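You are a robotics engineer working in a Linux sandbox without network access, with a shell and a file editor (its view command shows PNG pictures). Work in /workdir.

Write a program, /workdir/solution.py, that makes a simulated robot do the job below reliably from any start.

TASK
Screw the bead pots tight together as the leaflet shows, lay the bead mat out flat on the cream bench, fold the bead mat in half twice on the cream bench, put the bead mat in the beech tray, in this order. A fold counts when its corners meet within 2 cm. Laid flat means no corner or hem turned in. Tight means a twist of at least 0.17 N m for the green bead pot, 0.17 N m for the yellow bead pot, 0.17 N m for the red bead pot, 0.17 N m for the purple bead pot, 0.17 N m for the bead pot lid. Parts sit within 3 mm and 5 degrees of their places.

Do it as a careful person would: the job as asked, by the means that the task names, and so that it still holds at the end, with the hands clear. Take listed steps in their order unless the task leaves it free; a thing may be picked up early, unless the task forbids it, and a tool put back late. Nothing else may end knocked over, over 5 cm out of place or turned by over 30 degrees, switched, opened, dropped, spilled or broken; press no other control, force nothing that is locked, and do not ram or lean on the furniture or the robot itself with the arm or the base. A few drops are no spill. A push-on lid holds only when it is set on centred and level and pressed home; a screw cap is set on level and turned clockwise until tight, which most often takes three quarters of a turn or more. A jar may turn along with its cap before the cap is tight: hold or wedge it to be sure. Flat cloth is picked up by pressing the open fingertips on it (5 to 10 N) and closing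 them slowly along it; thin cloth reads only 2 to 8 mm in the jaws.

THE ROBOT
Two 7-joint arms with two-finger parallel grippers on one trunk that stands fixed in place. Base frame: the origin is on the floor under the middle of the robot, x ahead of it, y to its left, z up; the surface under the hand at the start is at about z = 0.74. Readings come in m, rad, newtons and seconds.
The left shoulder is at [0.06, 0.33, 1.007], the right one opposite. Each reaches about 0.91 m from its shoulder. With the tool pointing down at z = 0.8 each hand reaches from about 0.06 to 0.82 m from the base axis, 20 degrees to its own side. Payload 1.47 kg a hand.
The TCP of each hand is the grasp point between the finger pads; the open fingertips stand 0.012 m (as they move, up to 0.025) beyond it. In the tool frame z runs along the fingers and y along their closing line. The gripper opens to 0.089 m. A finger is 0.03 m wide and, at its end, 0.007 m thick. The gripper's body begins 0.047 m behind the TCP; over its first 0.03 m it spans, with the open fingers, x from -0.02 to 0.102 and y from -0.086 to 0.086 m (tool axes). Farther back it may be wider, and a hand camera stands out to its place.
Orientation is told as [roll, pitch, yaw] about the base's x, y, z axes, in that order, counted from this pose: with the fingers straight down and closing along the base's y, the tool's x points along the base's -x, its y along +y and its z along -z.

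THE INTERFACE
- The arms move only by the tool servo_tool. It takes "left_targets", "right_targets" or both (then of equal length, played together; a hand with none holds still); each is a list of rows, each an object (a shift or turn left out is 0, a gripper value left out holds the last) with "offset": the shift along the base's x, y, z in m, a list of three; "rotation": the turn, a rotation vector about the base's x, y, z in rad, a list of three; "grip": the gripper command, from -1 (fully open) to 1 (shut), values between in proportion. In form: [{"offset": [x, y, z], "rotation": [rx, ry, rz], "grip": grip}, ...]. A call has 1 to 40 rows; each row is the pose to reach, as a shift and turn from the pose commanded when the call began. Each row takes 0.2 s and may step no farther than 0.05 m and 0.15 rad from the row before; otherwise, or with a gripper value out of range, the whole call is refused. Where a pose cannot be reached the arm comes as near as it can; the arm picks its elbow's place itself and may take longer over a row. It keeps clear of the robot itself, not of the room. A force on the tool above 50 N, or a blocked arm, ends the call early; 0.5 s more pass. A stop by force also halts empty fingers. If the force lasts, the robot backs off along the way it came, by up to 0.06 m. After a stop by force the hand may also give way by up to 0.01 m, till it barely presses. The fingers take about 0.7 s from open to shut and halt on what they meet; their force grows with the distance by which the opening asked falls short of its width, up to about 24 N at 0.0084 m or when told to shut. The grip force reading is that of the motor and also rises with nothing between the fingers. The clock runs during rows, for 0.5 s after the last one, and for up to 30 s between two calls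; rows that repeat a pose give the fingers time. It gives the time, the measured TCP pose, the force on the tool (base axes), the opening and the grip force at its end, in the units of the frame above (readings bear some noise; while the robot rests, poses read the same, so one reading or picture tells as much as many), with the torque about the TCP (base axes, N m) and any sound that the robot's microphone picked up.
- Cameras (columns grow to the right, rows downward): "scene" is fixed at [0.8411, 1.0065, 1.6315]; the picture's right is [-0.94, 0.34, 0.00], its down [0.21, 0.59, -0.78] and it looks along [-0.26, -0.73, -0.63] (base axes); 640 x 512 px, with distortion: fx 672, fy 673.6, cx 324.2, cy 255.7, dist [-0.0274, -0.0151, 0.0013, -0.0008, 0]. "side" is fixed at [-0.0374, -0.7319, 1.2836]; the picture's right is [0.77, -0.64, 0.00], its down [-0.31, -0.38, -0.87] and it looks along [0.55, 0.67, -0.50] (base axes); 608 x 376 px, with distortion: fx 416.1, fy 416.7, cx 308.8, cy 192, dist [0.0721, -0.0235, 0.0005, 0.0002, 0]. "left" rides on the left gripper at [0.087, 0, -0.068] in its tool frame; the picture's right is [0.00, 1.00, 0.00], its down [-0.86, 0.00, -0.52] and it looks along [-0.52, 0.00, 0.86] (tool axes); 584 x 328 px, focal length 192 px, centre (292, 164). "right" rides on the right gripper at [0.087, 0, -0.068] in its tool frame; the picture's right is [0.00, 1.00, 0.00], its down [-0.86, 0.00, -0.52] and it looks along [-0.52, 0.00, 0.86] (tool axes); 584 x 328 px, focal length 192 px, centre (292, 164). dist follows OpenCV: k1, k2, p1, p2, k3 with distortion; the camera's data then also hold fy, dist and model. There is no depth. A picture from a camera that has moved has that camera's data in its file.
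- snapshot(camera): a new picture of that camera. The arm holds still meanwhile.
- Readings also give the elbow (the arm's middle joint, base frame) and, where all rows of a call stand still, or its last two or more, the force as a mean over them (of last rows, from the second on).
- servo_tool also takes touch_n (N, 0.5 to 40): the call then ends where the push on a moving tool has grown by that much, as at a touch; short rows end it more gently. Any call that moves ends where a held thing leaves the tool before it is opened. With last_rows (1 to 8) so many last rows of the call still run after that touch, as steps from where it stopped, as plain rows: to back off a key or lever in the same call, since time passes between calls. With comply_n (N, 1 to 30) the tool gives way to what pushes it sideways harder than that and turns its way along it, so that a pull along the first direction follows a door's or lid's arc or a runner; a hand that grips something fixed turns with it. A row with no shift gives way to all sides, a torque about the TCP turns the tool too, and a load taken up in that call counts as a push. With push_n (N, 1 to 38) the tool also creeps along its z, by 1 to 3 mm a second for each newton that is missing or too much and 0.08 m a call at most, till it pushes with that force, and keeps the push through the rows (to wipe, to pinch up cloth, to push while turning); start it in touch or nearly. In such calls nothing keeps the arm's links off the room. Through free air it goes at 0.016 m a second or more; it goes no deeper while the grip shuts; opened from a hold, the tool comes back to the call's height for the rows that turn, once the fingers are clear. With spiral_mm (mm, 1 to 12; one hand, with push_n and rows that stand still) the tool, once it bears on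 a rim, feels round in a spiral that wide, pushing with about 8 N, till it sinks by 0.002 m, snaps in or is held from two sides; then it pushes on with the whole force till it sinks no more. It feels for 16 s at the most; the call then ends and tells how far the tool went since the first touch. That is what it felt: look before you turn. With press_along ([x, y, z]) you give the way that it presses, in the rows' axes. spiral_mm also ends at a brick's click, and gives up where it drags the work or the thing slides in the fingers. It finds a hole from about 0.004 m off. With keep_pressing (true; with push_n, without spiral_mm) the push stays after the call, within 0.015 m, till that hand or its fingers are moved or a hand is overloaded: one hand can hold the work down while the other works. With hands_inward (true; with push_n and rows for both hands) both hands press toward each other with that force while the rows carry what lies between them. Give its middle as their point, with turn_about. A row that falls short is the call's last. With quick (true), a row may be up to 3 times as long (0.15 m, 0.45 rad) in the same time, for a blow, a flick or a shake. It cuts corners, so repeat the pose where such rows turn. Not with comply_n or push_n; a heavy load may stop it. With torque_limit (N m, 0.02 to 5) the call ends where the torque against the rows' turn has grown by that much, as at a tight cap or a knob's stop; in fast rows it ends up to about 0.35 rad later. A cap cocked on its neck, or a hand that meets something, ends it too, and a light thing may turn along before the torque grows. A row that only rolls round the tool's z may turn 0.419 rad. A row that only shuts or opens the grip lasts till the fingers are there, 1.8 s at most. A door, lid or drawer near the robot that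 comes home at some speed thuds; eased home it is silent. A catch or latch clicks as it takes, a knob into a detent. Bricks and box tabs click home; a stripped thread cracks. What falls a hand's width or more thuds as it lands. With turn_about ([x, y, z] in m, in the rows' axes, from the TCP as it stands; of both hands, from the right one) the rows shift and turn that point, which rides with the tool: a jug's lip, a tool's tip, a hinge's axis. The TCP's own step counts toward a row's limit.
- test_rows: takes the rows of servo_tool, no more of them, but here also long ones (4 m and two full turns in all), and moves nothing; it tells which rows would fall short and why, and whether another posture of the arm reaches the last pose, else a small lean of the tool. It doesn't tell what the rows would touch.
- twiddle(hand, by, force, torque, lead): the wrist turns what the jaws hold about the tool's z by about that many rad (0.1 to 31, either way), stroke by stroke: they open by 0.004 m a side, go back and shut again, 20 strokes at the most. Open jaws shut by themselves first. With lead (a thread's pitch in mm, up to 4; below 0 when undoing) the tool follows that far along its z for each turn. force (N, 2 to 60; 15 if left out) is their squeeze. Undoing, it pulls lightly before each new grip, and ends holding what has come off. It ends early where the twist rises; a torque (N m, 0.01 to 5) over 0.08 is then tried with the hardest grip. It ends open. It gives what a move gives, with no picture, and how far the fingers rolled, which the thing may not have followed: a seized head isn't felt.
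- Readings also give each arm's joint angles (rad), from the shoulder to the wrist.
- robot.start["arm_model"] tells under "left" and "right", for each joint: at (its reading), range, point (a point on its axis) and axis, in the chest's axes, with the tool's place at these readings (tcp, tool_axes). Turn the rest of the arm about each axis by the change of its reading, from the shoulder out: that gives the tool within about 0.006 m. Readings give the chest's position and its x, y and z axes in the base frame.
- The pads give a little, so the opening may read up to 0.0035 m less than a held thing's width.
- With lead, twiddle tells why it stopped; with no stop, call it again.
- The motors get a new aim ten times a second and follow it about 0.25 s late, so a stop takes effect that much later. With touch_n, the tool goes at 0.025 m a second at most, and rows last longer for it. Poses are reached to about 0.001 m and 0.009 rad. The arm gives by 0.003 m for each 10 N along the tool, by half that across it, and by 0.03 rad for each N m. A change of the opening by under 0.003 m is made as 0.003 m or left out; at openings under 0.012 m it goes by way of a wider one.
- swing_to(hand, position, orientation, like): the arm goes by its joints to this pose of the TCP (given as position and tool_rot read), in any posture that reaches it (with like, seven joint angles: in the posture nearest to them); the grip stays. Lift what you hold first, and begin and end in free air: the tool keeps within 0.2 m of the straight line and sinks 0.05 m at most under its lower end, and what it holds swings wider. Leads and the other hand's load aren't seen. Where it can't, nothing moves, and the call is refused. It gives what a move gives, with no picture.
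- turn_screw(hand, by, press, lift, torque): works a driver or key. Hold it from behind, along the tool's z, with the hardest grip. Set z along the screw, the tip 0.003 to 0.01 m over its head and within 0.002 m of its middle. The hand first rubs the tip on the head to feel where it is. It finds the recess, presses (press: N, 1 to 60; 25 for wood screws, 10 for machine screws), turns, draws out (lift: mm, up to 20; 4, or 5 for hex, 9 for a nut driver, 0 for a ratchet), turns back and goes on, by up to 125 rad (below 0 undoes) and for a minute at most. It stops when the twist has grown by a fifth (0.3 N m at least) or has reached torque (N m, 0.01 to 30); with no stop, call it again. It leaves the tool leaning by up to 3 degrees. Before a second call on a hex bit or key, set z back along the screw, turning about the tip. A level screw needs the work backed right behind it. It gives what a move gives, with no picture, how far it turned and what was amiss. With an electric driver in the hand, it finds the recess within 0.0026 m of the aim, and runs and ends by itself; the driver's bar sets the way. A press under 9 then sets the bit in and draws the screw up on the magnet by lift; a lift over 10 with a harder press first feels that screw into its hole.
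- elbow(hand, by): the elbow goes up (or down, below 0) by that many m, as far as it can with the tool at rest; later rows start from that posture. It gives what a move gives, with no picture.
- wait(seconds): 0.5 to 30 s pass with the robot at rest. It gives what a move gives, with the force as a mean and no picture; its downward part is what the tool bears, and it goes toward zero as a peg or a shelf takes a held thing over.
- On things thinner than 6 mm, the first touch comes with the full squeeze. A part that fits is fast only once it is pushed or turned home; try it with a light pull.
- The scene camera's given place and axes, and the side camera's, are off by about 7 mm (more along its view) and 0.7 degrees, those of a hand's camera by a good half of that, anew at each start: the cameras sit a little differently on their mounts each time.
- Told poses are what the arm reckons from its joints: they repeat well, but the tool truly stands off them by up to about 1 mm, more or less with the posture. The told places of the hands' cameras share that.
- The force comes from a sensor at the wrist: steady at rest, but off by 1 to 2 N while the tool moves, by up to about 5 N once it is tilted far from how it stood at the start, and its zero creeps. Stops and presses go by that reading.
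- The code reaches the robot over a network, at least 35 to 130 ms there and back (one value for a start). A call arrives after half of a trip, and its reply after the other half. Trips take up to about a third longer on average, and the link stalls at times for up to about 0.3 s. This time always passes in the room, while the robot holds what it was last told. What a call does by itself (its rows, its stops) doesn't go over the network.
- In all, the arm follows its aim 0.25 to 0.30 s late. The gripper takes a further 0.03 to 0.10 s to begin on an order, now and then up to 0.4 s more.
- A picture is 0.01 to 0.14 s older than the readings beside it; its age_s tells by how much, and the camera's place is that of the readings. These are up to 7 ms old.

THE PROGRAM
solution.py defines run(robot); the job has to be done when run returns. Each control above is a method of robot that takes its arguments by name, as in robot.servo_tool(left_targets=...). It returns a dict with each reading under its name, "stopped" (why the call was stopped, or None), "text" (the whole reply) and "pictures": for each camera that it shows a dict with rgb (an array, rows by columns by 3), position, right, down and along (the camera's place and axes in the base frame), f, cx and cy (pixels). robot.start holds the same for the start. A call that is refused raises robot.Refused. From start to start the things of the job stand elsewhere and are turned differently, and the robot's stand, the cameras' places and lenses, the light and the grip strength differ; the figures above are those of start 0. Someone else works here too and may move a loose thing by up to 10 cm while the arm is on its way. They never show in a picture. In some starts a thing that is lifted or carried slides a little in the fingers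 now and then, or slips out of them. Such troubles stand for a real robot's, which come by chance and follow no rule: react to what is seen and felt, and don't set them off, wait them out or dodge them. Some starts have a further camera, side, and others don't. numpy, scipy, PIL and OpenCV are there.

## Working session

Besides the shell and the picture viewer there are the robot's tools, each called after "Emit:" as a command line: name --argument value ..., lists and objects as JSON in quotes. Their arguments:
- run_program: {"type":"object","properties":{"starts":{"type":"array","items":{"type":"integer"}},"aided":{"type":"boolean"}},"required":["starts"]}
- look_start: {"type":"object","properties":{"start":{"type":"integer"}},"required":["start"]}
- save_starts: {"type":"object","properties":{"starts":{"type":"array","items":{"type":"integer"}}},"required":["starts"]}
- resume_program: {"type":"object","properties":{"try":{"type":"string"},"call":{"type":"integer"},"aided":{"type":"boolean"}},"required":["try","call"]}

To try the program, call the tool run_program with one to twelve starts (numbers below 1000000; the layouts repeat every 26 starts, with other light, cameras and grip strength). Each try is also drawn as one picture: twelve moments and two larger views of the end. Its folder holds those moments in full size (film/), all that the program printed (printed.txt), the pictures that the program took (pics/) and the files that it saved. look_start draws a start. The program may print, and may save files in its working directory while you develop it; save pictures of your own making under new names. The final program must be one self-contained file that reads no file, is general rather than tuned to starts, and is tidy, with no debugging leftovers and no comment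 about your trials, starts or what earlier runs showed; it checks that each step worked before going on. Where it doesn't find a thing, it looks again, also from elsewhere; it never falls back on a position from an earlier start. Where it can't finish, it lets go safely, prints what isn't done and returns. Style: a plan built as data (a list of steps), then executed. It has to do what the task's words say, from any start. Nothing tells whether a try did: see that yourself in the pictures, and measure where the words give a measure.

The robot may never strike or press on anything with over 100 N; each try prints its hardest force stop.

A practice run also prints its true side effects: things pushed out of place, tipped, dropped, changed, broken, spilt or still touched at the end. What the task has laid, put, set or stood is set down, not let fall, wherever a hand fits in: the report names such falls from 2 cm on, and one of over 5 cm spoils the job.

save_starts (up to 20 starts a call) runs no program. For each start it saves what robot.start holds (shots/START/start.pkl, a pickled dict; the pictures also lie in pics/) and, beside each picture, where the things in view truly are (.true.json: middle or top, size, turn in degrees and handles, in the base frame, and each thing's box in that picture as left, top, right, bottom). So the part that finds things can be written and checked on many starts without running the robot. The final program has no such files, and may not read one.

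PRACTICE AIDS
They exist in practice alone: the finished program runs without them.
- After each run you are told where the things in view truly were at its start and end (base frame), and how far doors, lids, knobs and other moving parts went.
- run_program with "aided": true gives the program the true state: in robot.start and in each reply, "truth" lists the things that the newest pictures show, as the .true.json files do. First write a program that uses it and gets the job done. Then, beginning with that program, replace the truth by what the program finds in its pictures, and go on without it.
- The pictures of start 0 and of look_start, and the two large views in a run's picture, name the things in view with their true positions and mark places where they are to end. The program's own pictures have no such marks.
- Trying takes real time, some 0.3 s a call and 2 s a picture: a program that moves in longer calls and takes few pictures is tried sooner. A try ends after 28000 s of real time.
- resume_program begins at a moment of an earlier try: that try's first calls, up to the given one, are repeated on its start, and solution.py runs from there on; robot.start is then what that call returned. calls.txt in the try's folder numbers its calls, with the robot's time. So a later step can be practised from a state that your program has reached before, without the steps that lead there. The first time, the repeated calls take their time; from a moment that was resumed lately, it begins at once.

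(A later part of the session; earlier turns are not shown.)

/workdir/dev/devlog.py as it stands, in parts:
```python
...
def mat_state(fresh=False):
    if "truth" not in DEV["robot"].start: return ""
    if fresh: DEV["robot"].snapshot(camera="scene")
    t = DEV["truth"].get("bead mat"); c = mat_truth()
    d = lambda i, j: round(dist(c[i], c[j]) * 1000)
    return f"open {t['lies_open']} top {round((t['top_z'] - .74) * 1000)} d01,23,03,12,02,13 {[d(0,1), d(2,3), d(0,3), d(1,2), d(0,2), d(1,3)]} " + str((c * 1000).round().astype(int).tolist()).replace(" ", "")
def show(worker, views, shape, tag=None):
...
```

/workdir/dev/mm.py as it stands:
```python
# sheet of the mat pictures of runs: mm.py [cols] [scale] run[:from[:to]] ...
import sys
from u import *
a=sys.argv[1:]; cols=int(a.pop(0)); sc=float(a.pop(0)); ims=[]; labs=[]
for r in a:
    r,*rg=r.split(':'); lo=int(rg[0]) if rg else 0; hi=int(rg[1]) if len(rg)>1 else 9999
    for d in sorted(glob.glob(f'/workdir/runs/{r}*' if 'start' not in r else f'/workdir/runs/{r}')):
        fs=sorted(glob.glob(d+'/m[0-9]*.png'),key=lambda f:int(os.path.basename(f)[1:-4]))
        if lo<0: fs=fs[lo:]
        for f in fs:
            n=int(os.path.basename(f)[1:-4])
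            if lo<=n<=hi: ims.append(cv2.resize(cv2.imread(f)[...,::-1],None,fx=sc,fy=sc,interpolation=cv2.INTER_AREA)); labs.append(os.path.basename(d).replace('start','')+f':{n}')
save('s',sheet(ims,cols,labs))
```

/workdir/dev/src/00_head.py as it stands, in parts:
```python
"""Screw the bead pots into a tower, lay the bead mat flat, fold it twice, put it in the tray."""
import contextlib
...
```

View /workdir/view/s.png

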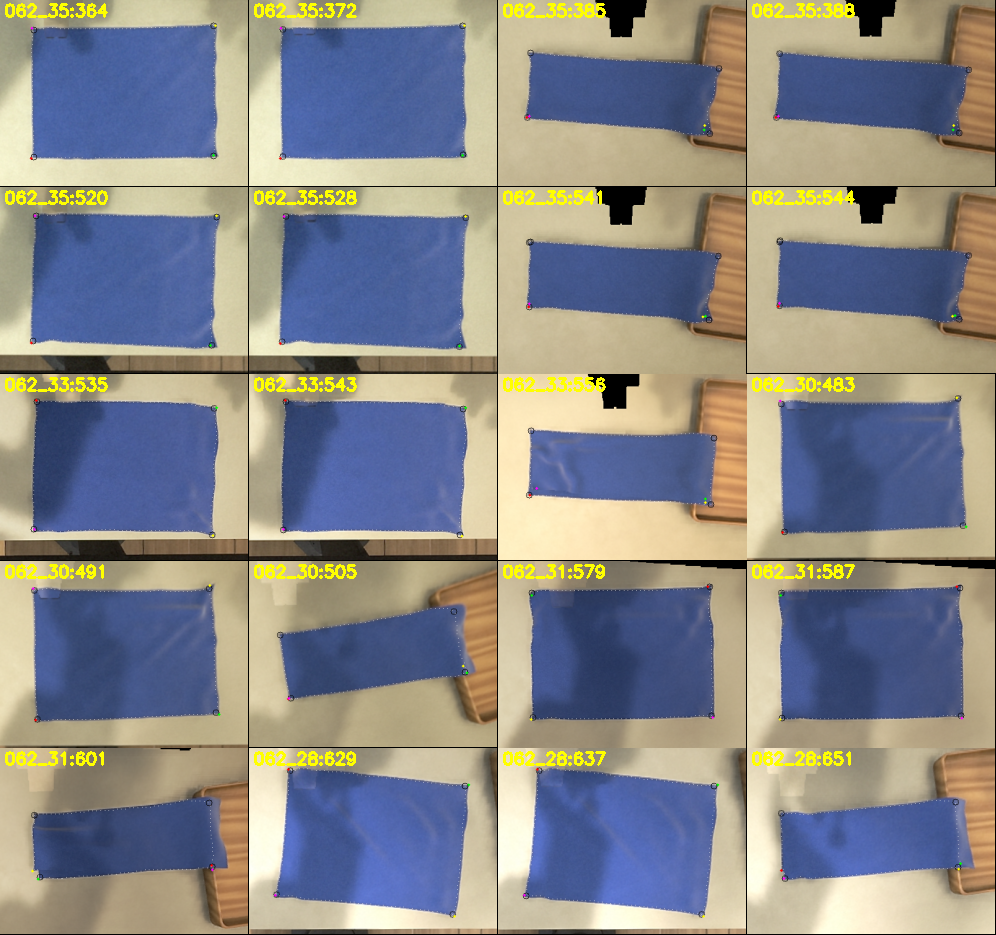

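```bash
cd /workdir/runs; ls -d 05[2-9]*; for r in 055 056 057 058 059; do echo "== $r"; grep -Ev 'travel|elbow|END|closeup' ${r}_start8/log.txt | sed -E 's/d01,23,03,12,02,13//; s/, /,/g; s/ +/ /g' | cut -c1-150 | tail -7; done; ls 057_start8
```

```text
052_start8
053_start8
054_start8
055_start8
056_start8
057_start8
058_start8
059_start8
== 055
[5 344s] st 0 open 0.1 top 195 [13,33,11,18,27,21] [[393,122,34],[403,116,28],[406,98,31],[393,126,44]] 33
[7 346s] st 1 open 0.12 top 173 [13,27,23,17,25,27] [[395,114,30],[405,109,24],[407,92,27],[398,104,50]] 27
[9 348s] st 2 open 0.16 top 111 [39,46,3,21,43,40] [[394,101,1],[430,87,1],[422,68,1],[394,104,1]] 46
[11 350s] st 3 open 0.21 top 65 [42,49,3,32,47,43] [[390,101,5],[429,85,1],[411,59,1],[391,104,5]] 49
[13 352s] st 4 open 0.25 top 42 [44,26,9,38,34,42] [[380,52,1],[423,45,1],[394,21,1],[381,43,2]] 44
== 056
[38 356s] hung open 0.11 top 146 [59,51,29,10,68,43] [[468,126,10],[474,68,1],[478,59,1],[466,102,26]] 68
[40 359s] st open 0.14 top 120 [69,34,50,9,78,26] [[468,135,1],[475,66,1],[478,58,2],[458,86,1]] 78
[42 360s] st open 0.21 top 91 [58,31,48,8,66,25] [[459,116,1],[474,60,1],[477,53,3],[451,69,1]] 66
[44 362s] st open 0.24 top 53 [42,49,37,10,52,43] [[430,65,9],[465,43,1],[472,36,1],[424,29,1]] 52
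[46 363s] st open 0.25 top 43 [49,69,29,25,67,60] [[409,32,1],[457,41,1],[476,25,1],[411,3,1]] 69
[53 378s] mat area 0.302 True open 0.31 top 33 [59,69,21,22,75,59] [[401,13,5],[459,25,1],[476,11,1],[409,-6,1]]
[53 378s] box [0.1936 0.1685] 75
== 057
[8 307s] mat area 0.513 True open 0.51 top 12 [354,349,6,2,354,349] [[421,174,3],[418,-180,1],[418,-180,3],[417,169,3]]
[16 328s] pinched {'left': (0.002,0.0339)}
[18 330s] tent open 0.45 top 68 [352,347,7,2,353,346] [[427,160,3],[432,-192,1],[434,-193,2],[424,154,3]]
[22 337s] pre open 0.45 top 68 [352,347,7,2,353,346] [[427,160,3],[432,-192,1],[434,-193,2],[424,154,3]]
[25 341s] scooped 0.002 [2.3 0.7 2. ] [ 0.4607 -0.1606 0.7753]
[30 345s] let go open 0.47 top 38 [350,307,6,47,312,345] [[427,162,2],[428,-188,2],[435,-149,28],[424,157,3]]
[34 354s] held open 0.47 top 38 [350,307,6,47,312,345] [[427,162,2],[428,-188,2],[435,-149,27],[424,157,3]]
== 058
[20 325s] turn open 0.36 top 158 [289,228,7,203,232,285] [[420,167,3],[534,-98,10],[430,-6,158],[416,161,3]]
[21 326s] ! servo_tool None ['left hand out of reach,approached as far as the arm can: row 1 (row 1: joint 3,7 at its end (1 is at the shoulder); shor
[22 326s] turn open 0.35 top 159 [289,227,7,203,231,286] [[420,167,3],[536,-98,12],[430,-4,158],[416,161,3]]
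[23 326s] ! servo_tool None ['left hand out of reach,approached as far as the arm can: row 1 (row 1: joint 3,7 at its end (1 is at the shoulder); shor
[24 326s] turn open 0.34 top 159 [288,225,7,204,229,284] [[420,167,3],[535,-97,12],[429,-2,158],[416,161,3]]
[29 331s] off open 0.37 top 47 [294,193,7,155,200,290] [[420,167,3],[542,-100,3],[403,-32,5],[416,161,3]]
[29 331s] 294
== 059
[17 325s] pinched open 0.44 top 48 [322,320,6,38,325,317] [[420,173,3],[415,-149,1],[449,-150,19],[417,168,3]]
[19 328s] turn open 0.38 top 137 [312,275,7,56,280,306] [[416,163,3],[433,-137,86],[452,-92,114],[413,157,3]]
[21 329s] turn open 0.29 top 159 [227,223,7,68,227,222] [[415,161,3],[449,-49,82],[448,-16,141],[412,155,3]]
[23 331s] turn open 0.26 top 120 [139,137,7,67,140,134] [[415,161,3],[442,35,54],[448,75,108],[412,155,3]]
[25 333s] turn open 0.26 top 48 [104,75,7,57,78,99] [[415,161,3],[444,61,9],[442,103,48],[412,155,3]]
[30 338s] off open 0.26 top 38 [70,45,7,63,42,66] [[415,161,3],[429,102,38],[450,160,27],[412,155,3]]
[30 338s] 70
calls.txt
film
film.png
log.txt
m008.png
m021.png
m022.png
m024.png
m026.png
m034.png
o008.npz
pics
printed.txt
solution.py
```

```bash
cd /workdir/dev; for s in 47 31; do sed -n '/STEP fold the bead mat again/,/in tray/p' /workdir/runs/062_start$s/log.txt | grep -E 'turned|mat area|scooped|laid' | sed -E 's/d01,23,03,12,02,13//; s/, /,/g; s/ +/ /g; s/^\[([0-9]+) [0-9]+s\]/\1/' | uniq -f1 | cut -c1-170; done; rm -f /workdir/view/s.png; python3 mm.py 4 0.62 062_start47:455:490 062_start31:615:657
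```

```text
447 mat area 0.506 True open 0.5 top 31 [339,336,10,12,337,339] [[397,-162,1],[416,-500,6],[410,-498,16],[396,-162,11]]
456 scooped right 0.0023 [-2. 2.7 2.7] open 0.47 top 34 [318,318,10,8,319,318] [[397,-162,1],[418,-479,9],[413,-480,15],[396,-162,11]] [0.518,-0.572,0.752]
458 turned 0.8 open 0.26 top 54 [76,56,10,28,60,75] [[397,-162,1],[419,-234,12],[406,-215,28],[396,-163,11]]
468 mat area 0.269 True open 0.27 top 22 [16,12,8,8,18,12] [[397,-162,1],[405,-168,14],[405,-161,17],[396,-162,9]]
474 mat area 0.268 True open 0.27 top 22 [16,12,8,8,18,12] [[397,-162,1],[405,-168,14],[405,-161,17],[396,-162,9]]
480 scooped right 0.0021 [-2. 2.4 1.8] open 0.26 top 19 [17,13,8,14,18,14] [[397,-154,1],[402,-166,12],[406,-153,17],[396,-154,9]] [0.518,-0.572,0.752]
482 laid [-1.5 2.2 1.4] open 0.26 top 29 [30,14,10,25,20,27] [[446,-467,6],[451,-495,15],[460,-472,20],[447,-468,16]]
489 mat area 0.266 True open 0.27 top 26 [30,15,10,25,20,27] [[446,-467,6],[451,-495,16],[460,-472,20],[446,-468,16]]
606 mat area 0.5 True open 0.51 top 32 [337,349,19,19,347,339] [[513,-315,11],[486,21,1],[502,32,1],[505,-316,28]]
617 scooped right 0.0025 [ 0.1 -0.4 4.3] open 0.5 top 41 [334,338,18,19,344,328] [[517,-311,27],[486,21,1],[502,32,1],[505,-304,38]] [0.54,-0.404,0.752]
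619 turned 0.8 open 0.27 top 44 [46,27,29,20,49,20] [[504,-13,30],[486,18,1],[502,29,4],[497,3,7]]
632 mat area 0.274 True open 0.27 top 22 [28,25,14,20,34,16] [[497,-2,18],[486,18,1],[502,29,4],[494,5,6]]
649 scooped right 0.0036 [ 0.5 -1.4 1.4] open 0.27 top 21 [28,26,12,20,33,17] [[497,6,17],[485,25,1],[501,36,5],[494,11,6]] [0.54,-0.404,0.752]
651 laid [ 0.1 -1. 1.1] open 0.28 top 30 [37,34,13,11,39,29] [[473,-342,21],[463,-310,6],[471,-304,11],[471,-338,9]]
656 mat area 0.279 True open 0.29 top 24 [37,34,13,11,39,29] [[473,-342,21],[463,-310,6],[471,-304,11],[471,-338,9]]
```

View /workdir/view/s.png

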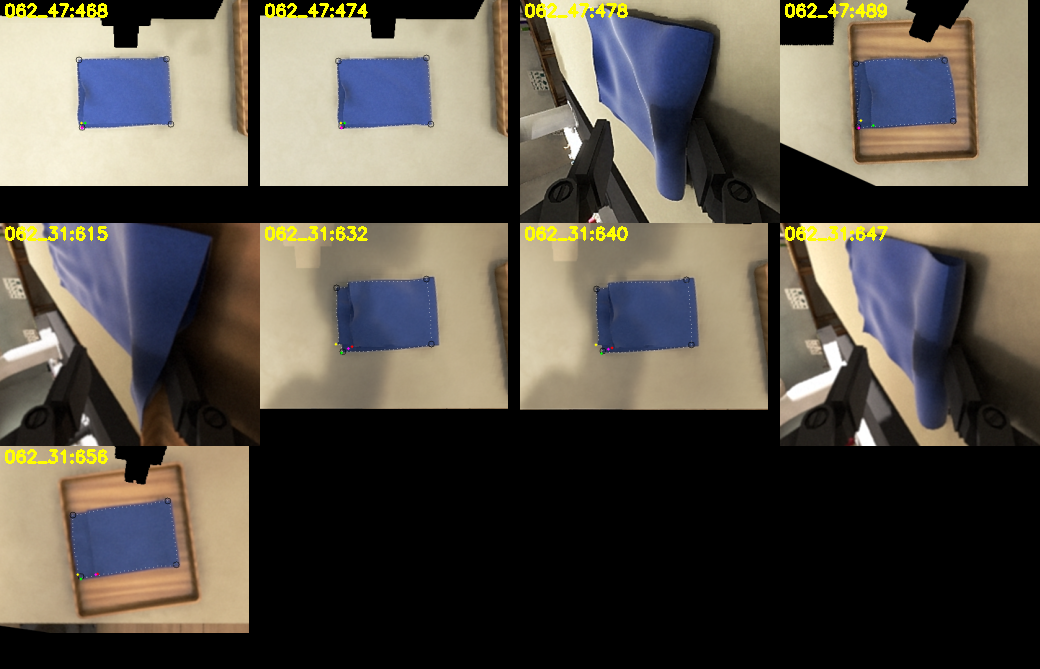

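```bash
cd /workdir/dev; rm -f /workdir/view/s.png; python3 mm.py 7 0.42 062_start26:320:525 062_start31:310:580 062_start32:300:470 062_start36:490:650
```

```text
(no output)
```

View /workdir/view/s.png

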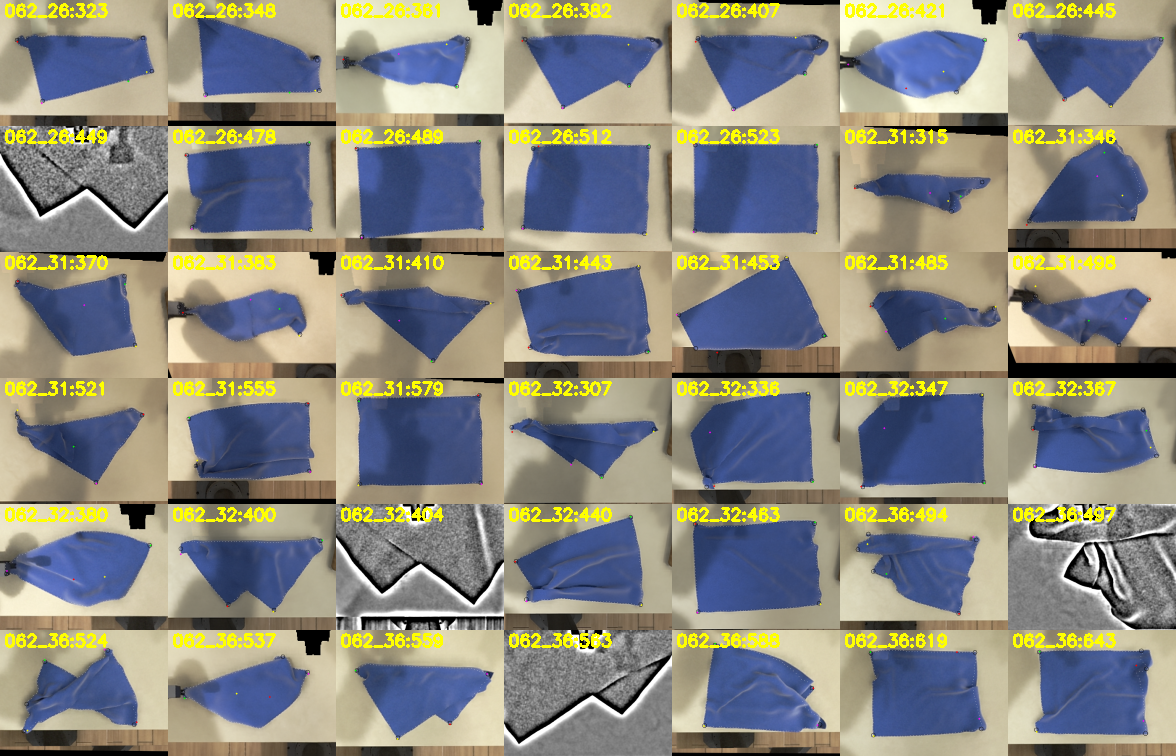

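```bash
cd /workdir/runs; sed -n '/STEP screw on the bead pot lid/,/STEP lay/p' 062_start29/log.txt | grep -Ev 'travel|elbow|fit ' | sed -E 's/ +/ /g; s/, /,/g; s/ bead pot//' | cut -c1-170 | head -40; echo; sed -n '/\[49[0-9] /,$p' 062_start44/log.txt | grep -Ev 'travel|elbow|hems|shows' | sed -E 's/ +/ /g; s/, /,/g; s/d01,23,03,12,02,13//' | cut -c1-210 | head -14
```

```text
[171 224s] STEP screw on the lid
[175 236s] hover lid left 4.74 0.0 0.074 [0.7101 0.1564] ('err',[0.1,1.4])
[178 239s] down [0.7097 0.1563] ('err',[-0.3,1.3]) None
[184 248s] line up [ 0.5451 -0.1131] ('err',[0.1,-0.1]) held [-0.5625 3.9375] ('err',[-1.1,5.2]) 0.312
[193 267s] search blue [ 0.547 -0.111] 0.9232
[196 274s] hover lid left 3.73 0.0 0.074 [0.6047 0.0148] ('err',[-0.3,0.8])
[199 277s] down [0.6053 0.0144] ('err',[0.3,0.4]) None
[205 286s] line up [ 0.5449 -0.1129] ('err',[-0.1,0.1]) held [-0.5625 1.1875] ('err',[-0.7,0.6]) 0.4022
[212 292s] set on 0.0298 [-1.1 0.6 9.4] B[546,-115,15]/0 27:40 26:178 26:330 26:46 21:320 top[0,0]/0
[215 296s] turned 0.0026 [0.5 0.2 9.2] [0.07 0.04 0.04] B[548,-116,15]/0 27:39 26:179 26:330 26:46 18:213 top[-1,0]/0
[225 308s] turned 0.001 [0.4 0.5 1.5] [ 0.17 0.06 -0.01] -3.46 stopped in row 7 (left hand): the torque grew by the amount asked; the commanded pose is now the measured o
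[227 310s] weigh 2.8 0.56
[230 314s] STEP tighten the tower and stand it aside
[233 321s] hover blue left 4.75 0.0 0.074 [ 0.5461 -0.1207] ('err',[-0.9,0.3])
[236 324s] down [ 0.5465 -0.121 ] ('err',[-0.5,-0.0]) None
[239 329s] lost blue [ 0.4944 -0.148 0.9122] None
[240 331s] ~ heard: thud
[243 341s] search blue [0.529 0.279] 0.4182
[246 347s] search blue [0.529 0.279] 0.4182
[248 350s] search blue [ 0.607 -0.678] 0.4793
[250 356s] ! servo_tool None ['left hand out of reach,approached as far as the arm can: row 12 (row 12: the arm is stretched; short by 0.017 m and 0.035 rad)']
[251 356s] search blue [0.937 0.357] 0.5379
[253 363s] ! servo_tool None ['right hand out of reach,approached as far as the arm can: row 10 (row 10: joint 7 at its end (1 is at the shoulder); short by 0.005 m and 0
[254 363s] search blue [0.937 0.357] 0.5379
[256 368s] search blue [0.937 0.357] 0.5379
[259 376s] hover blue left 3.03 1.0 0.074 None None
[260 379s] ! servo_tool None ['left hand out of reach,approached as far as the arm can: row 10 (row 10: the arm is stretched; short by 0.015 m and 0.14 rad)']
[261 379s] search blue [0.583 0.258] 0.4569
[264 387s] search blue [0.583 0.258] 0.4569
[266 390s] search blue [ 0.607 -0.681] 0.4738
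[268 396s] ! servo_tool None ['left hand out of reach,approached as far as the arm can: row 12 (row 12: the arm is stretched; short by 0.018 m and 0.035 rad)']
[269 396s] search blue [0.607 0.324] 0.556
[272 403s] search blue [0.607 0.324] 0.556
[274 408s] search blue [0.607 0.324] 0.556
[277 416s] hover blue left 0.99 0.0 0.074 None None
[279 419s] search blue [0.529 0.279] 0.5263
[282 425s] search blue [0.529 0.279] 0.5263
[284 428s] search blue [0.529 0.279] 0.5263
[286 434s] ! servo_tool None ['left hand out of reach,approached as far as the arm can: row 12 (row 12: the arm is stretched; short by 0.016 m and 0.035 rad)']
[287 434s] search blue [0.529 0.279] 0.5263

[491 872s] mat area 0.58 True open 0.58 top 20  [281,317,209,229,387,108] [[328,211,1],[452,463,1],[264,593,6],[476,358,9]]
[491 872s] flat? 0.58 [-22. 24. 198. 63.] 25 [1 1 0 1]
[494 875s] ACT hem
[500 891s] pinched {'left': (0.0023,0.0349),'right': (0.0031,0.0339)}
[514 909s] span 0.2556 [0.2,0.8,0.4,3.9] 11 open 0.18 top 280  [273,325,198,164,369,317] [[356,265,244],[350,538,238],[277,597,103],[347,285,47]]
[515 913s] ! servo_tool None ['right hand out of reach,approached as far as the arm can: row 9 (row 9: the arm would meet the other arm; short by 0.02 m and 0.0 rad)']
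[516 913s] laid open 0.19 top 219  [275,318,199,168,374,309] [[225,263,196],[220,536,166],[141,586,27],[211,277,-2]]
[517 914s] ! servo_tool stopped in row 2 (left hand): the arm was blocked (arm near the other arm); the commanded pose is now the measured one []
[524 927s] mat area 0.0 False open 0.57 top -700  [279,175,179,227,339,238] [[231,268,-724],[470,412,-739],[331,592,-739],[234,446,-739]]
[527 931s] mat area 0.004 False open 0.57 top -700  [279,175,179,227,339,238] [[231,268,-724],[470,412,-739],[331,592,-739],[234,446,-739]]
[530 934s] mat area 0.004 False open 0.57 top -700  [279,175,179,227,339,238] [[231,268,-724],[470,412,-739],[331,592,-739],[234,446,-739]]
[533 939s] mat area 0.0 False open 0.57 top -700  [279,175,179,227,339,238] [[231,268,-724],[470,412,-739],[331,592,-739],[234,446,-739]]
[538 947s] mat area 0.0 False open 0.57 top -700  [279,175,179,227,339,238] [[231,268,-724],[470,412,-739],[331,592,-739],[234,446,-739]]
[538 947s] TROUBLE the bead mat is nowhere to be seen
```

```bash
cd /workdir/runs; grep -h 'out of reach' 062_start27/log.txt | sed -n '1,6p;70,72p' | cut -c1-330; sed -n '/\[488 /,/\[505 /p' 062_start27/log.txt | grep -Ev 'elbow|hems|shows|out of reach' | sed -E 's/ +/ /g; s/, /,/g; s/d01,23,03,12,02,13//' | cut -c1-200 | head; grep -h -B1 -A1 'left the tool' 062_start{29,31,36}/log.txt | sed -E 's/ +/ /g; s/, /,/g; s/d01,23,03,12,02,13//' | cut -c1-130 | head -24
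```

```text
[9 14s]   ! servo_tool None ['right hand out of reach, approached as far as the arm can: row 2 (row 2: joint 5, 7 at its end (1 is at the shoulder); short by 0.002 m and 0.279 rad)']
[14 26s]   ! servo_tool None ['right hand out of reach, approached as far as the arm can: row 8 (row 8: joint 6, 7 at its end (1 is at the shoulder); short by 0.003 m and 0.087 rad)']
[16 33s]   ! elbow None ['right hand out of reach, approached as far as the arm can: row 1']
[29 56s]   ! elbow None ['left hand out of reach, approached as far as the arm can: row 1']
[31 62s]   ! elbow None ['right hand out of reach, approached as far as the arm can: row 1']
[67 106s]   ! servo_tool None ['right hand out of reach, approached as far as the arm can: row 5 (row 5: joint 1 at its end (1 is at the shoulder); short by 0.005 m and 0.052 rad)']
[554 867s]   ! servo_tool None ['left hand out of reach, approached as far as the arm can: row 1 (row 1: the arm is stretched; short by 0.005 m and 0.105 rad)']
[555 867s]   ! servo_tool None ['left hand out of reach, approached as far as the arm can: row 1 (row 1: the arm is stretched; short by 0.005 m and 0.122 rad)']
[556 868s]   ! servo_tool None ['left hand out of reach, approached as far as the arm can: row 1 (row 1: the arm is stretched; short by 0.005 m and 0.105 rad)']
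[488 796s] mat area 0.289 True open 0.29 top 33  [32,55,232,227,246,213] [[595,156,5],[583,138,28],[484,-64,1],[539,-69,1]]
[488 796s] flat? 0.289 [117. 80. 75. 225.] 29 [0 0 0 1]
[488 796s] ACT diagonal
[488 796s] travel right [([0.3,-0.6,0.97],-0.9)]
[489 800s] travel end [-0.0399 -0.353 1.2862] [-0.096 -0.476 -0.667 2.386 -0.305 1.157 -2.819]
[489 800s] travel left [([0.511,-0.054,0.837],0.3)]
[490 802s] travel end [0.255 0.2499 1.2181] [ 0.257 0.63 0.553 1.649 -0.379 0.981 -1.908]
[494 811s] pinched {'left': (0.0027,0.032)}
[446 783s] pinched {'left': (0.002,0.032),'right': (0.0304,0.0377)}
[447 785s] ! servo_tool stopped in row 3 (right hand): the held thing left the tool; the commanded pose is now the measured one []
[447 785s] setback the bead mat slipped from the fingers
--
[535 972s] travel end [0.2789 0.286 1.204 ] [ 0.136 0.674 0.258 1.487 -0.187 1.011 -0.194]
[539 980s] ! servo_tool stopped in row 2 (left hand): the held thing left the tool; the commanded pose is now the measured one []
[539 980s] pinched {'left': (0.03,0.0382),'right': (0.0032,0.0349)}
--
[471 765s] span 0.2905 [0.5,0.2,0.0,0.1] 8 open 0.23 top 265  [347,306,191,197,370,388] [[473,168,54],[454,-178,65],[505,-143,252]
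[472 767s] ! servo_tool stopped in row 4 (left hand): the held thing left the tool; the commanded pose is now the measured one []
[472 767s] setback the bead mat slipped from the fingers
--
[590 1050s] travel end [0.2161 0.293 1.2581] [ 0.133 0.396 0.318 1.934 -0.168 0.84 0.119]
[594 1058s] ! servo_tool stopped in row 2 (right hand): the held thing left the tool; the commanded pose is now the measured one [
[594 1058s] pinched {'left': (0.0024,0.033),'right': (0.0,0.0362)}
```

```bash
cd /workdir/dev; wc -l src/*.py; cat src/00_head.py src/10_motion.py
```

```text
    74 src/00_head.py
   223 src/10_motion.py
   141 src/20_view.py
   249 src/30_find.py
    95 src/35_shape.py
   124 src/40_scene.py
   194 src/50_worker.py
   350 src/60_pots.py
   272 src/70_cloth.py
   384 src/80_mat.py
    63 src/90_plan.py
  2169 total
"""Screw the bead pots into a tower, lay the bead mat flat, fold it twice, put it in the tray."""
import contextlib
import itertools
import math
from dataclasses import dataclass, replace

import cv2
import numpy as np
from scipy import ndimage, optimize
from scipy.spatial.transform import Rotation

BENCH_Z = 0.74
SIDES = ("left", "right")
SHOULDER = {"left": np.array([0.06, 0.33, 1.007]), "right": np.array([0.06, -0.33, 1.007])}
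OUTWARD = {"left": 1.0, "right": -1.0}
FULL_OPENING = 0.0888

BENCH_SIZE = np.array([0.60, 1.22])
LEAFLET_WIDTH, LEAFLET_DEPTH, LEAFLET_HEIGHT = 0.42, 0.195, 0.265
TRAY_SIZE, TRAY_HEIGHT, TRAY_FLOOR, TRAY_HUE = np.array([0.26, 0.23]), 0.025, 0.005, 58
MAT_LONG, MAT_SHORT, MAT_HUE = 0.35, 0.25, -105
POT_RADIUS, BEAD_RADIUS, BEAD_HEIGHT, POT_PITCH = 0.025, 0.021, 0.025, 0.026


@dataclass(frozen=True)
class Part:
    """A pot or the lid; hue and strength are those of its colour against the cream bench."""
    name: str
    hue: float
    strength: float
    height: float = 0.031


BLUE = Part("blue bead pot", -110, 0.60)
LID = Part("bead pot lid", -103, 0.14, 0.013)
TOWER = (BLUE, Part("green bead pot", 178, 0.38), Part("yellow bead pot", 80, 0.55),
         Part("red bead pot", 20, 0.52), Part("purple bead pot", -64, 0.48), LID)


class Trouble(Exception):
    """A step could not be finished."""


class Setback(Trouble):
    """The mat slipped or came to lie badly, so that some of the work has to be done again."""


def unit(v):
    v = np.asarray(v, float)
    return v / max(np.linalg.norm(v), 1e-9)


def dist(a, b):
    return float(np.linalg.norm(np.asarray(a, float) - np.asarray(b, float)))


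def heading(v):
    return math.atan2(v[1], v[0])


def toward(angle):
    return np.array([math.cos(angle), math.sin(angle)])


def wrap(angle):
    return (angle + math.pi) % math.tau - math.pi


def above(xy, height):
    """The point (or points) at a height over the bench."""
    xy = np.asarray(xy, float)[..., :2]
    return np.concatenate([xy, np.broadcast_to(BENCH_Z + np.asarray(height), xy.shape[:-1])[..., None]], -1)


# ---------------------------------------------------------------- moving the arms

TOOL_DOWN = np.diag([-1.0, 1.0, -1.0])
REACH_MARGIN = 0.012
USUAL_POSTURE = {"left": [1.3, -0.45, -0.9, 2.2, -0.4, 1.2, -2.55], "right": [1.2, -0.25, -0.7, 2.2, -0.2, 1.2, -2.55]}


@dataclass(frozen=True)
class Pose:
    """A place of the TCP. Yaw is not wrapped; a positive pitch raises the hand's camera."""
    at: np.ndarray
    yaw: float
    pitch: float = 0.0
    width: float = None
    roll: float = 0.0

    @property
    def angles(self):
        return np.array([self.roll, self.pitch, self.yaw])

    @property
    def axes(self):
        return Rotation.from_euler("xyz", self.angles).as_matrix() @ TOOL_DOWN

    @property
    def height(self):
        return float(self.at[2] - BENCH_Z)

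    def raised(self, by, **changes):
        return replace(self, at=self.at + (0.0, 0.0, by), **changes)

    def over(self, xy, height=None, **changes):
        return replace(self, at=above(xy, self.height if height is None else height), **changes)

    def steps_to(self, goal, step, turn):
        roll, _, yaw = goal.angles - self.angles
        steepest = max(abs(math.sin(pose.pitch)) for pose in (self, goal))
        angle = math.sqrt(dist(self.angles, goal.angles) ** 2 + 2 * abs(roll * yaw) * steepest)
        return max(1, math.ceil(dist(self.at, goal.at) / step), math.ceil(angle / turn))

    def blend(self, goal, count):
        """Evenly spaced poses on the way to the goal, which is the last of them."""
        shares = np.arange(1, count + 1)[:, None] / count
        return [Pose(at, yaw, pitch, goal.width, roll) for at, (roll, pitch, yaw) in
                zip(self.at + shares * (goal.at - self.at), self.angles + shares * (goal.angles - self.angles))]


def tip_length(width):
    """How far the fingertips stand beyond the TCP at an opening."""
    return math.sqrt(0.055 ** 2 - (0.0355 - (FULL_OPENING - width) / 2) ** 2) - 0.030


def grip_value(width):
    return float(np.clip(1 - 2 * width / FULL_OPENING, -1, 1))


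def spare_reach(side, at, along=(0.0, 0.0, -1.0)):
    """How much the arm could still stretch with the TCP at a point (or points) and the fingers along a line."""
    along = np.asarray(along)
    out = at - 0.247 * along - SHOULDER[side]
    across = out - (out * along).sum(-1, keepdims=True) * along
    across /= np.maximum(np.linalg.norm(across, axis=-1, keepdims=True), 1e-6)
    return 0.645 - np.linalg.norm(out - 0.076 * across, axis=-1)


def reaches(side, *poses):
    return all(spare_reach(side, pose.at, pose.axes[:, 2]) > REACH_MARGIN for pose in poses)


def leaned(side, pose):
    """An upright pose, with the fingers leaning away from the shoulder as far as the reach demands."""
    ahead = toward(bearing(side, pose.at) - pose.yaw)
    for lean in np.sin(np.arange(0.0, 1.1, 0.05)):
        roll = math.asin(lean * ahead[1])
        leaning = replace(pose, roll=roll, pitch=-math.asin(lean * ahead[0] / math.cos(roll)))
        if reaches(side, leaning):
            break
    return leaning


def bearing(side, xy):
    return heading(np.asarray(xy)[:2] - SHOULDER[side][:2])


def yaw_range(side, xy):
    """The yaws that the wrist takes with ease over a place, lowest first."""
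    ahead = bearing(side, xy)
    ends = ahead + OUTWARD[side] * np.array([0.0, 5.5])
    return float(ends.min()), float(ends.max())


def yaws_like(side, xy, yaw, period=math.tau):
    low, high = yaw_range(side, xy)
    first = low + (yaw - low) % period
    return [float(y) for y in np.arange(first, high + 1e-9, period)]


class Arms:
    """The robot's controls in terms of absolute poses."""

    def __init__(self, robot):
        self.robot = robot
        self.now = robot.start

    def call(self, control, **arguments):
        """Runs a control; returns why it ended early, if it did."""
        self.now = getattr(self.robot, control)(**arguments)
        return self.now["stopped"] or ("out of reach" if "out of reach" in self.now["text"] else None)

    def read(self, side, name):
        return np.array(self.now[f"{side}_{name}"], float)

    def at(self, side):
        return self.read(side, "position")

    def opening(self, side):
        return float(self.read(side, "opening"))

    def axes(self, side):
        return Rotation.from_euler("xyz", self.read(side, "tool_rot")).as_matrix() @ TOOL_DOWN

    def pose(self, side):
        roll, pitch, yaw = self.read(side, "tool_rot")
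        rough = OUTWARD[side] * (self.read(side, "joint angles")[6] + math.pi)
        return Pose(self.at(side), rough + wrap(yaw - rough), pitch, None, roll)

    def sampled(self, paths, step):
        """The paths of one or both hands, cut into rows of equal count."""
        last = {side: self.pose(side) for side in paths}
        rows = {side: [] for side in paths}
        for leg in zip(*paths.values()):
            goals = dict(zip(paths, leg))
            count = max(last[side].steps_to(goal, step, 0.135) for side, goal in goals.items())
            for side, goal in goals.items():
                rows[side] += last[side].blend(goal, count)
            last = goals
        return rows

    def follow(self, paths, step=0.04, settle=0, persist=False, **options):
        """Moves through lists of poses, {side: [pose, ...]}; returns why it stopped early, if so.

        If it persists, it goes on past poses that are out of reach.
        """
        rows = {side: poses + poses[-1:] * settle for side, poses in self.sampled(paths, step).items()}
        origin = {side: (self.at(side), self.axes(side)) for side in rows}
        while any(rows.values()):
            count = min(self.rows_in_call(poses, origin[side][1]) for side, poses in rows.items())
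            targets = {f"{side}_targets": [self.row(pose, *origin[side]) for pose in poses[:count]]
                       for side, poses in rows.items()}
            stopped = self.call("servo_tool", **targets, **options)
            origin = {side: (poses[count - 1].at, poses[count - 1].axes) for side, poses in rows.items()}
            rows = {side: poses[count:] for side, poses in rows.items()}
            if stopped == "out of reach" and persist and any(rows.values()):
                return self.follow(rows, step, 0, persist, **options) or stopped
            if stopped:
                return stopped
        return None

    @staticmethod
    def rows_in_call(poses, axes):
        turns = [Rotation.from_matrix(pose.axes @ axes.T).magnitude() for pose in poses[:40]]
        return next((i for i, turn in enumerate(turns) if turn > 2.95), len(turns))

    @staticmethod
    def row(pose, at, axes):
        row = {"offset": (pose.at - at).tolist(),
               "rotation": Rotation.from_matrix(pose.axes @ axes.T).as_rotvec().tolist()}
        if pose.width is not None:
            row["grip"] = grip_value(pose.width)
        return row

    def go(self, side, *poses, **options):
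        return self.follow({side: list(poses)}, **options)

    def go_exactly(self, side, pose, step=0.02):
        stopped = self.go(side, pose, step=step, settle=1)
        if not stopped and dist(self.at(side), pose.at) > 0.0005:
            stopped = self.go(side, pose, settle=1)
        return stopped

    def rows(self, side, rows, **options):
        return self.call("servo_tool", **{f"{side}_targets": rows}, **options)

    def grip(self, side, width):
        self.rows(side, [{"grip": grip_value(width)}])
        return self.opening(side)

    def roll(self, angles, step=0.4, settle=0, **options):
        """Turns upright tools on the spot, {side: angle}, anticlockwise from above if positive."""
        count = max(1, math.ceil(max(map(abs, angles.values())) / step))
        shares = np.minimum(np.arange(1, count + settle + 1) / count, 1)
        return self.call("servo_tool", **{f"{side}_targets": [{"rotation": [0, 0, angle * share]} for share in shares]
                                          for side, angle in angles.items()}, **options)

    def weigh(self, side):
        """The downward pull on a hand at rest."""
        self.rows(side, [{}] * 4)
        return -float(self.read(side, "ft_force")[2])

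    def awkward(self, side):
        """Whether the arm stands mirrored or with its elbow locked straight."""
        joints = self.read(side, "joint angles")
        return joints[3] < 0.25 or abs(wrap(joints[0] - USUAL_POSTURE[side][0])) > 1.9

    def raise_elbow(self, side):
        """Lifts the elbow if it has sagged to one side of the line from the shoulder to the hand."""
        ahead = toward(bearing(side, self.at(side) - 0.247 * self.axes(side)[:, 2]))
        elbow = self.read(side, "elbow") - SHOULDER[side]
        if abs(ahead[0] * elbow[1] - ahead[1] * elbow[0]) > 0.14:
            note("   elbow", side, self.read(side, "elbow"), self.read(side, "joint angles"))  # dev
            self.call("elbow", hand=side, by=max(0.28 - elbow[2], 0.02))
            note("   elbow", side, self.read(side, "elbow"), self.read(side, "joint angles"))  # dev

    def resettle(self, side, at):
        self.call("swing_to", hand=side, position=list(at), orientation=[0.0, 0.0, 0.0], like=USUAL_POSTURE[side])

    def ease(self, side):
        """Takes a push back, so that the arm no longer springs."""
        for _ in range(3):
            if self.read(side, "ft_force")[2] > 2.5:
                self.rows(side, [{}] * 3, push_n=1)
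```

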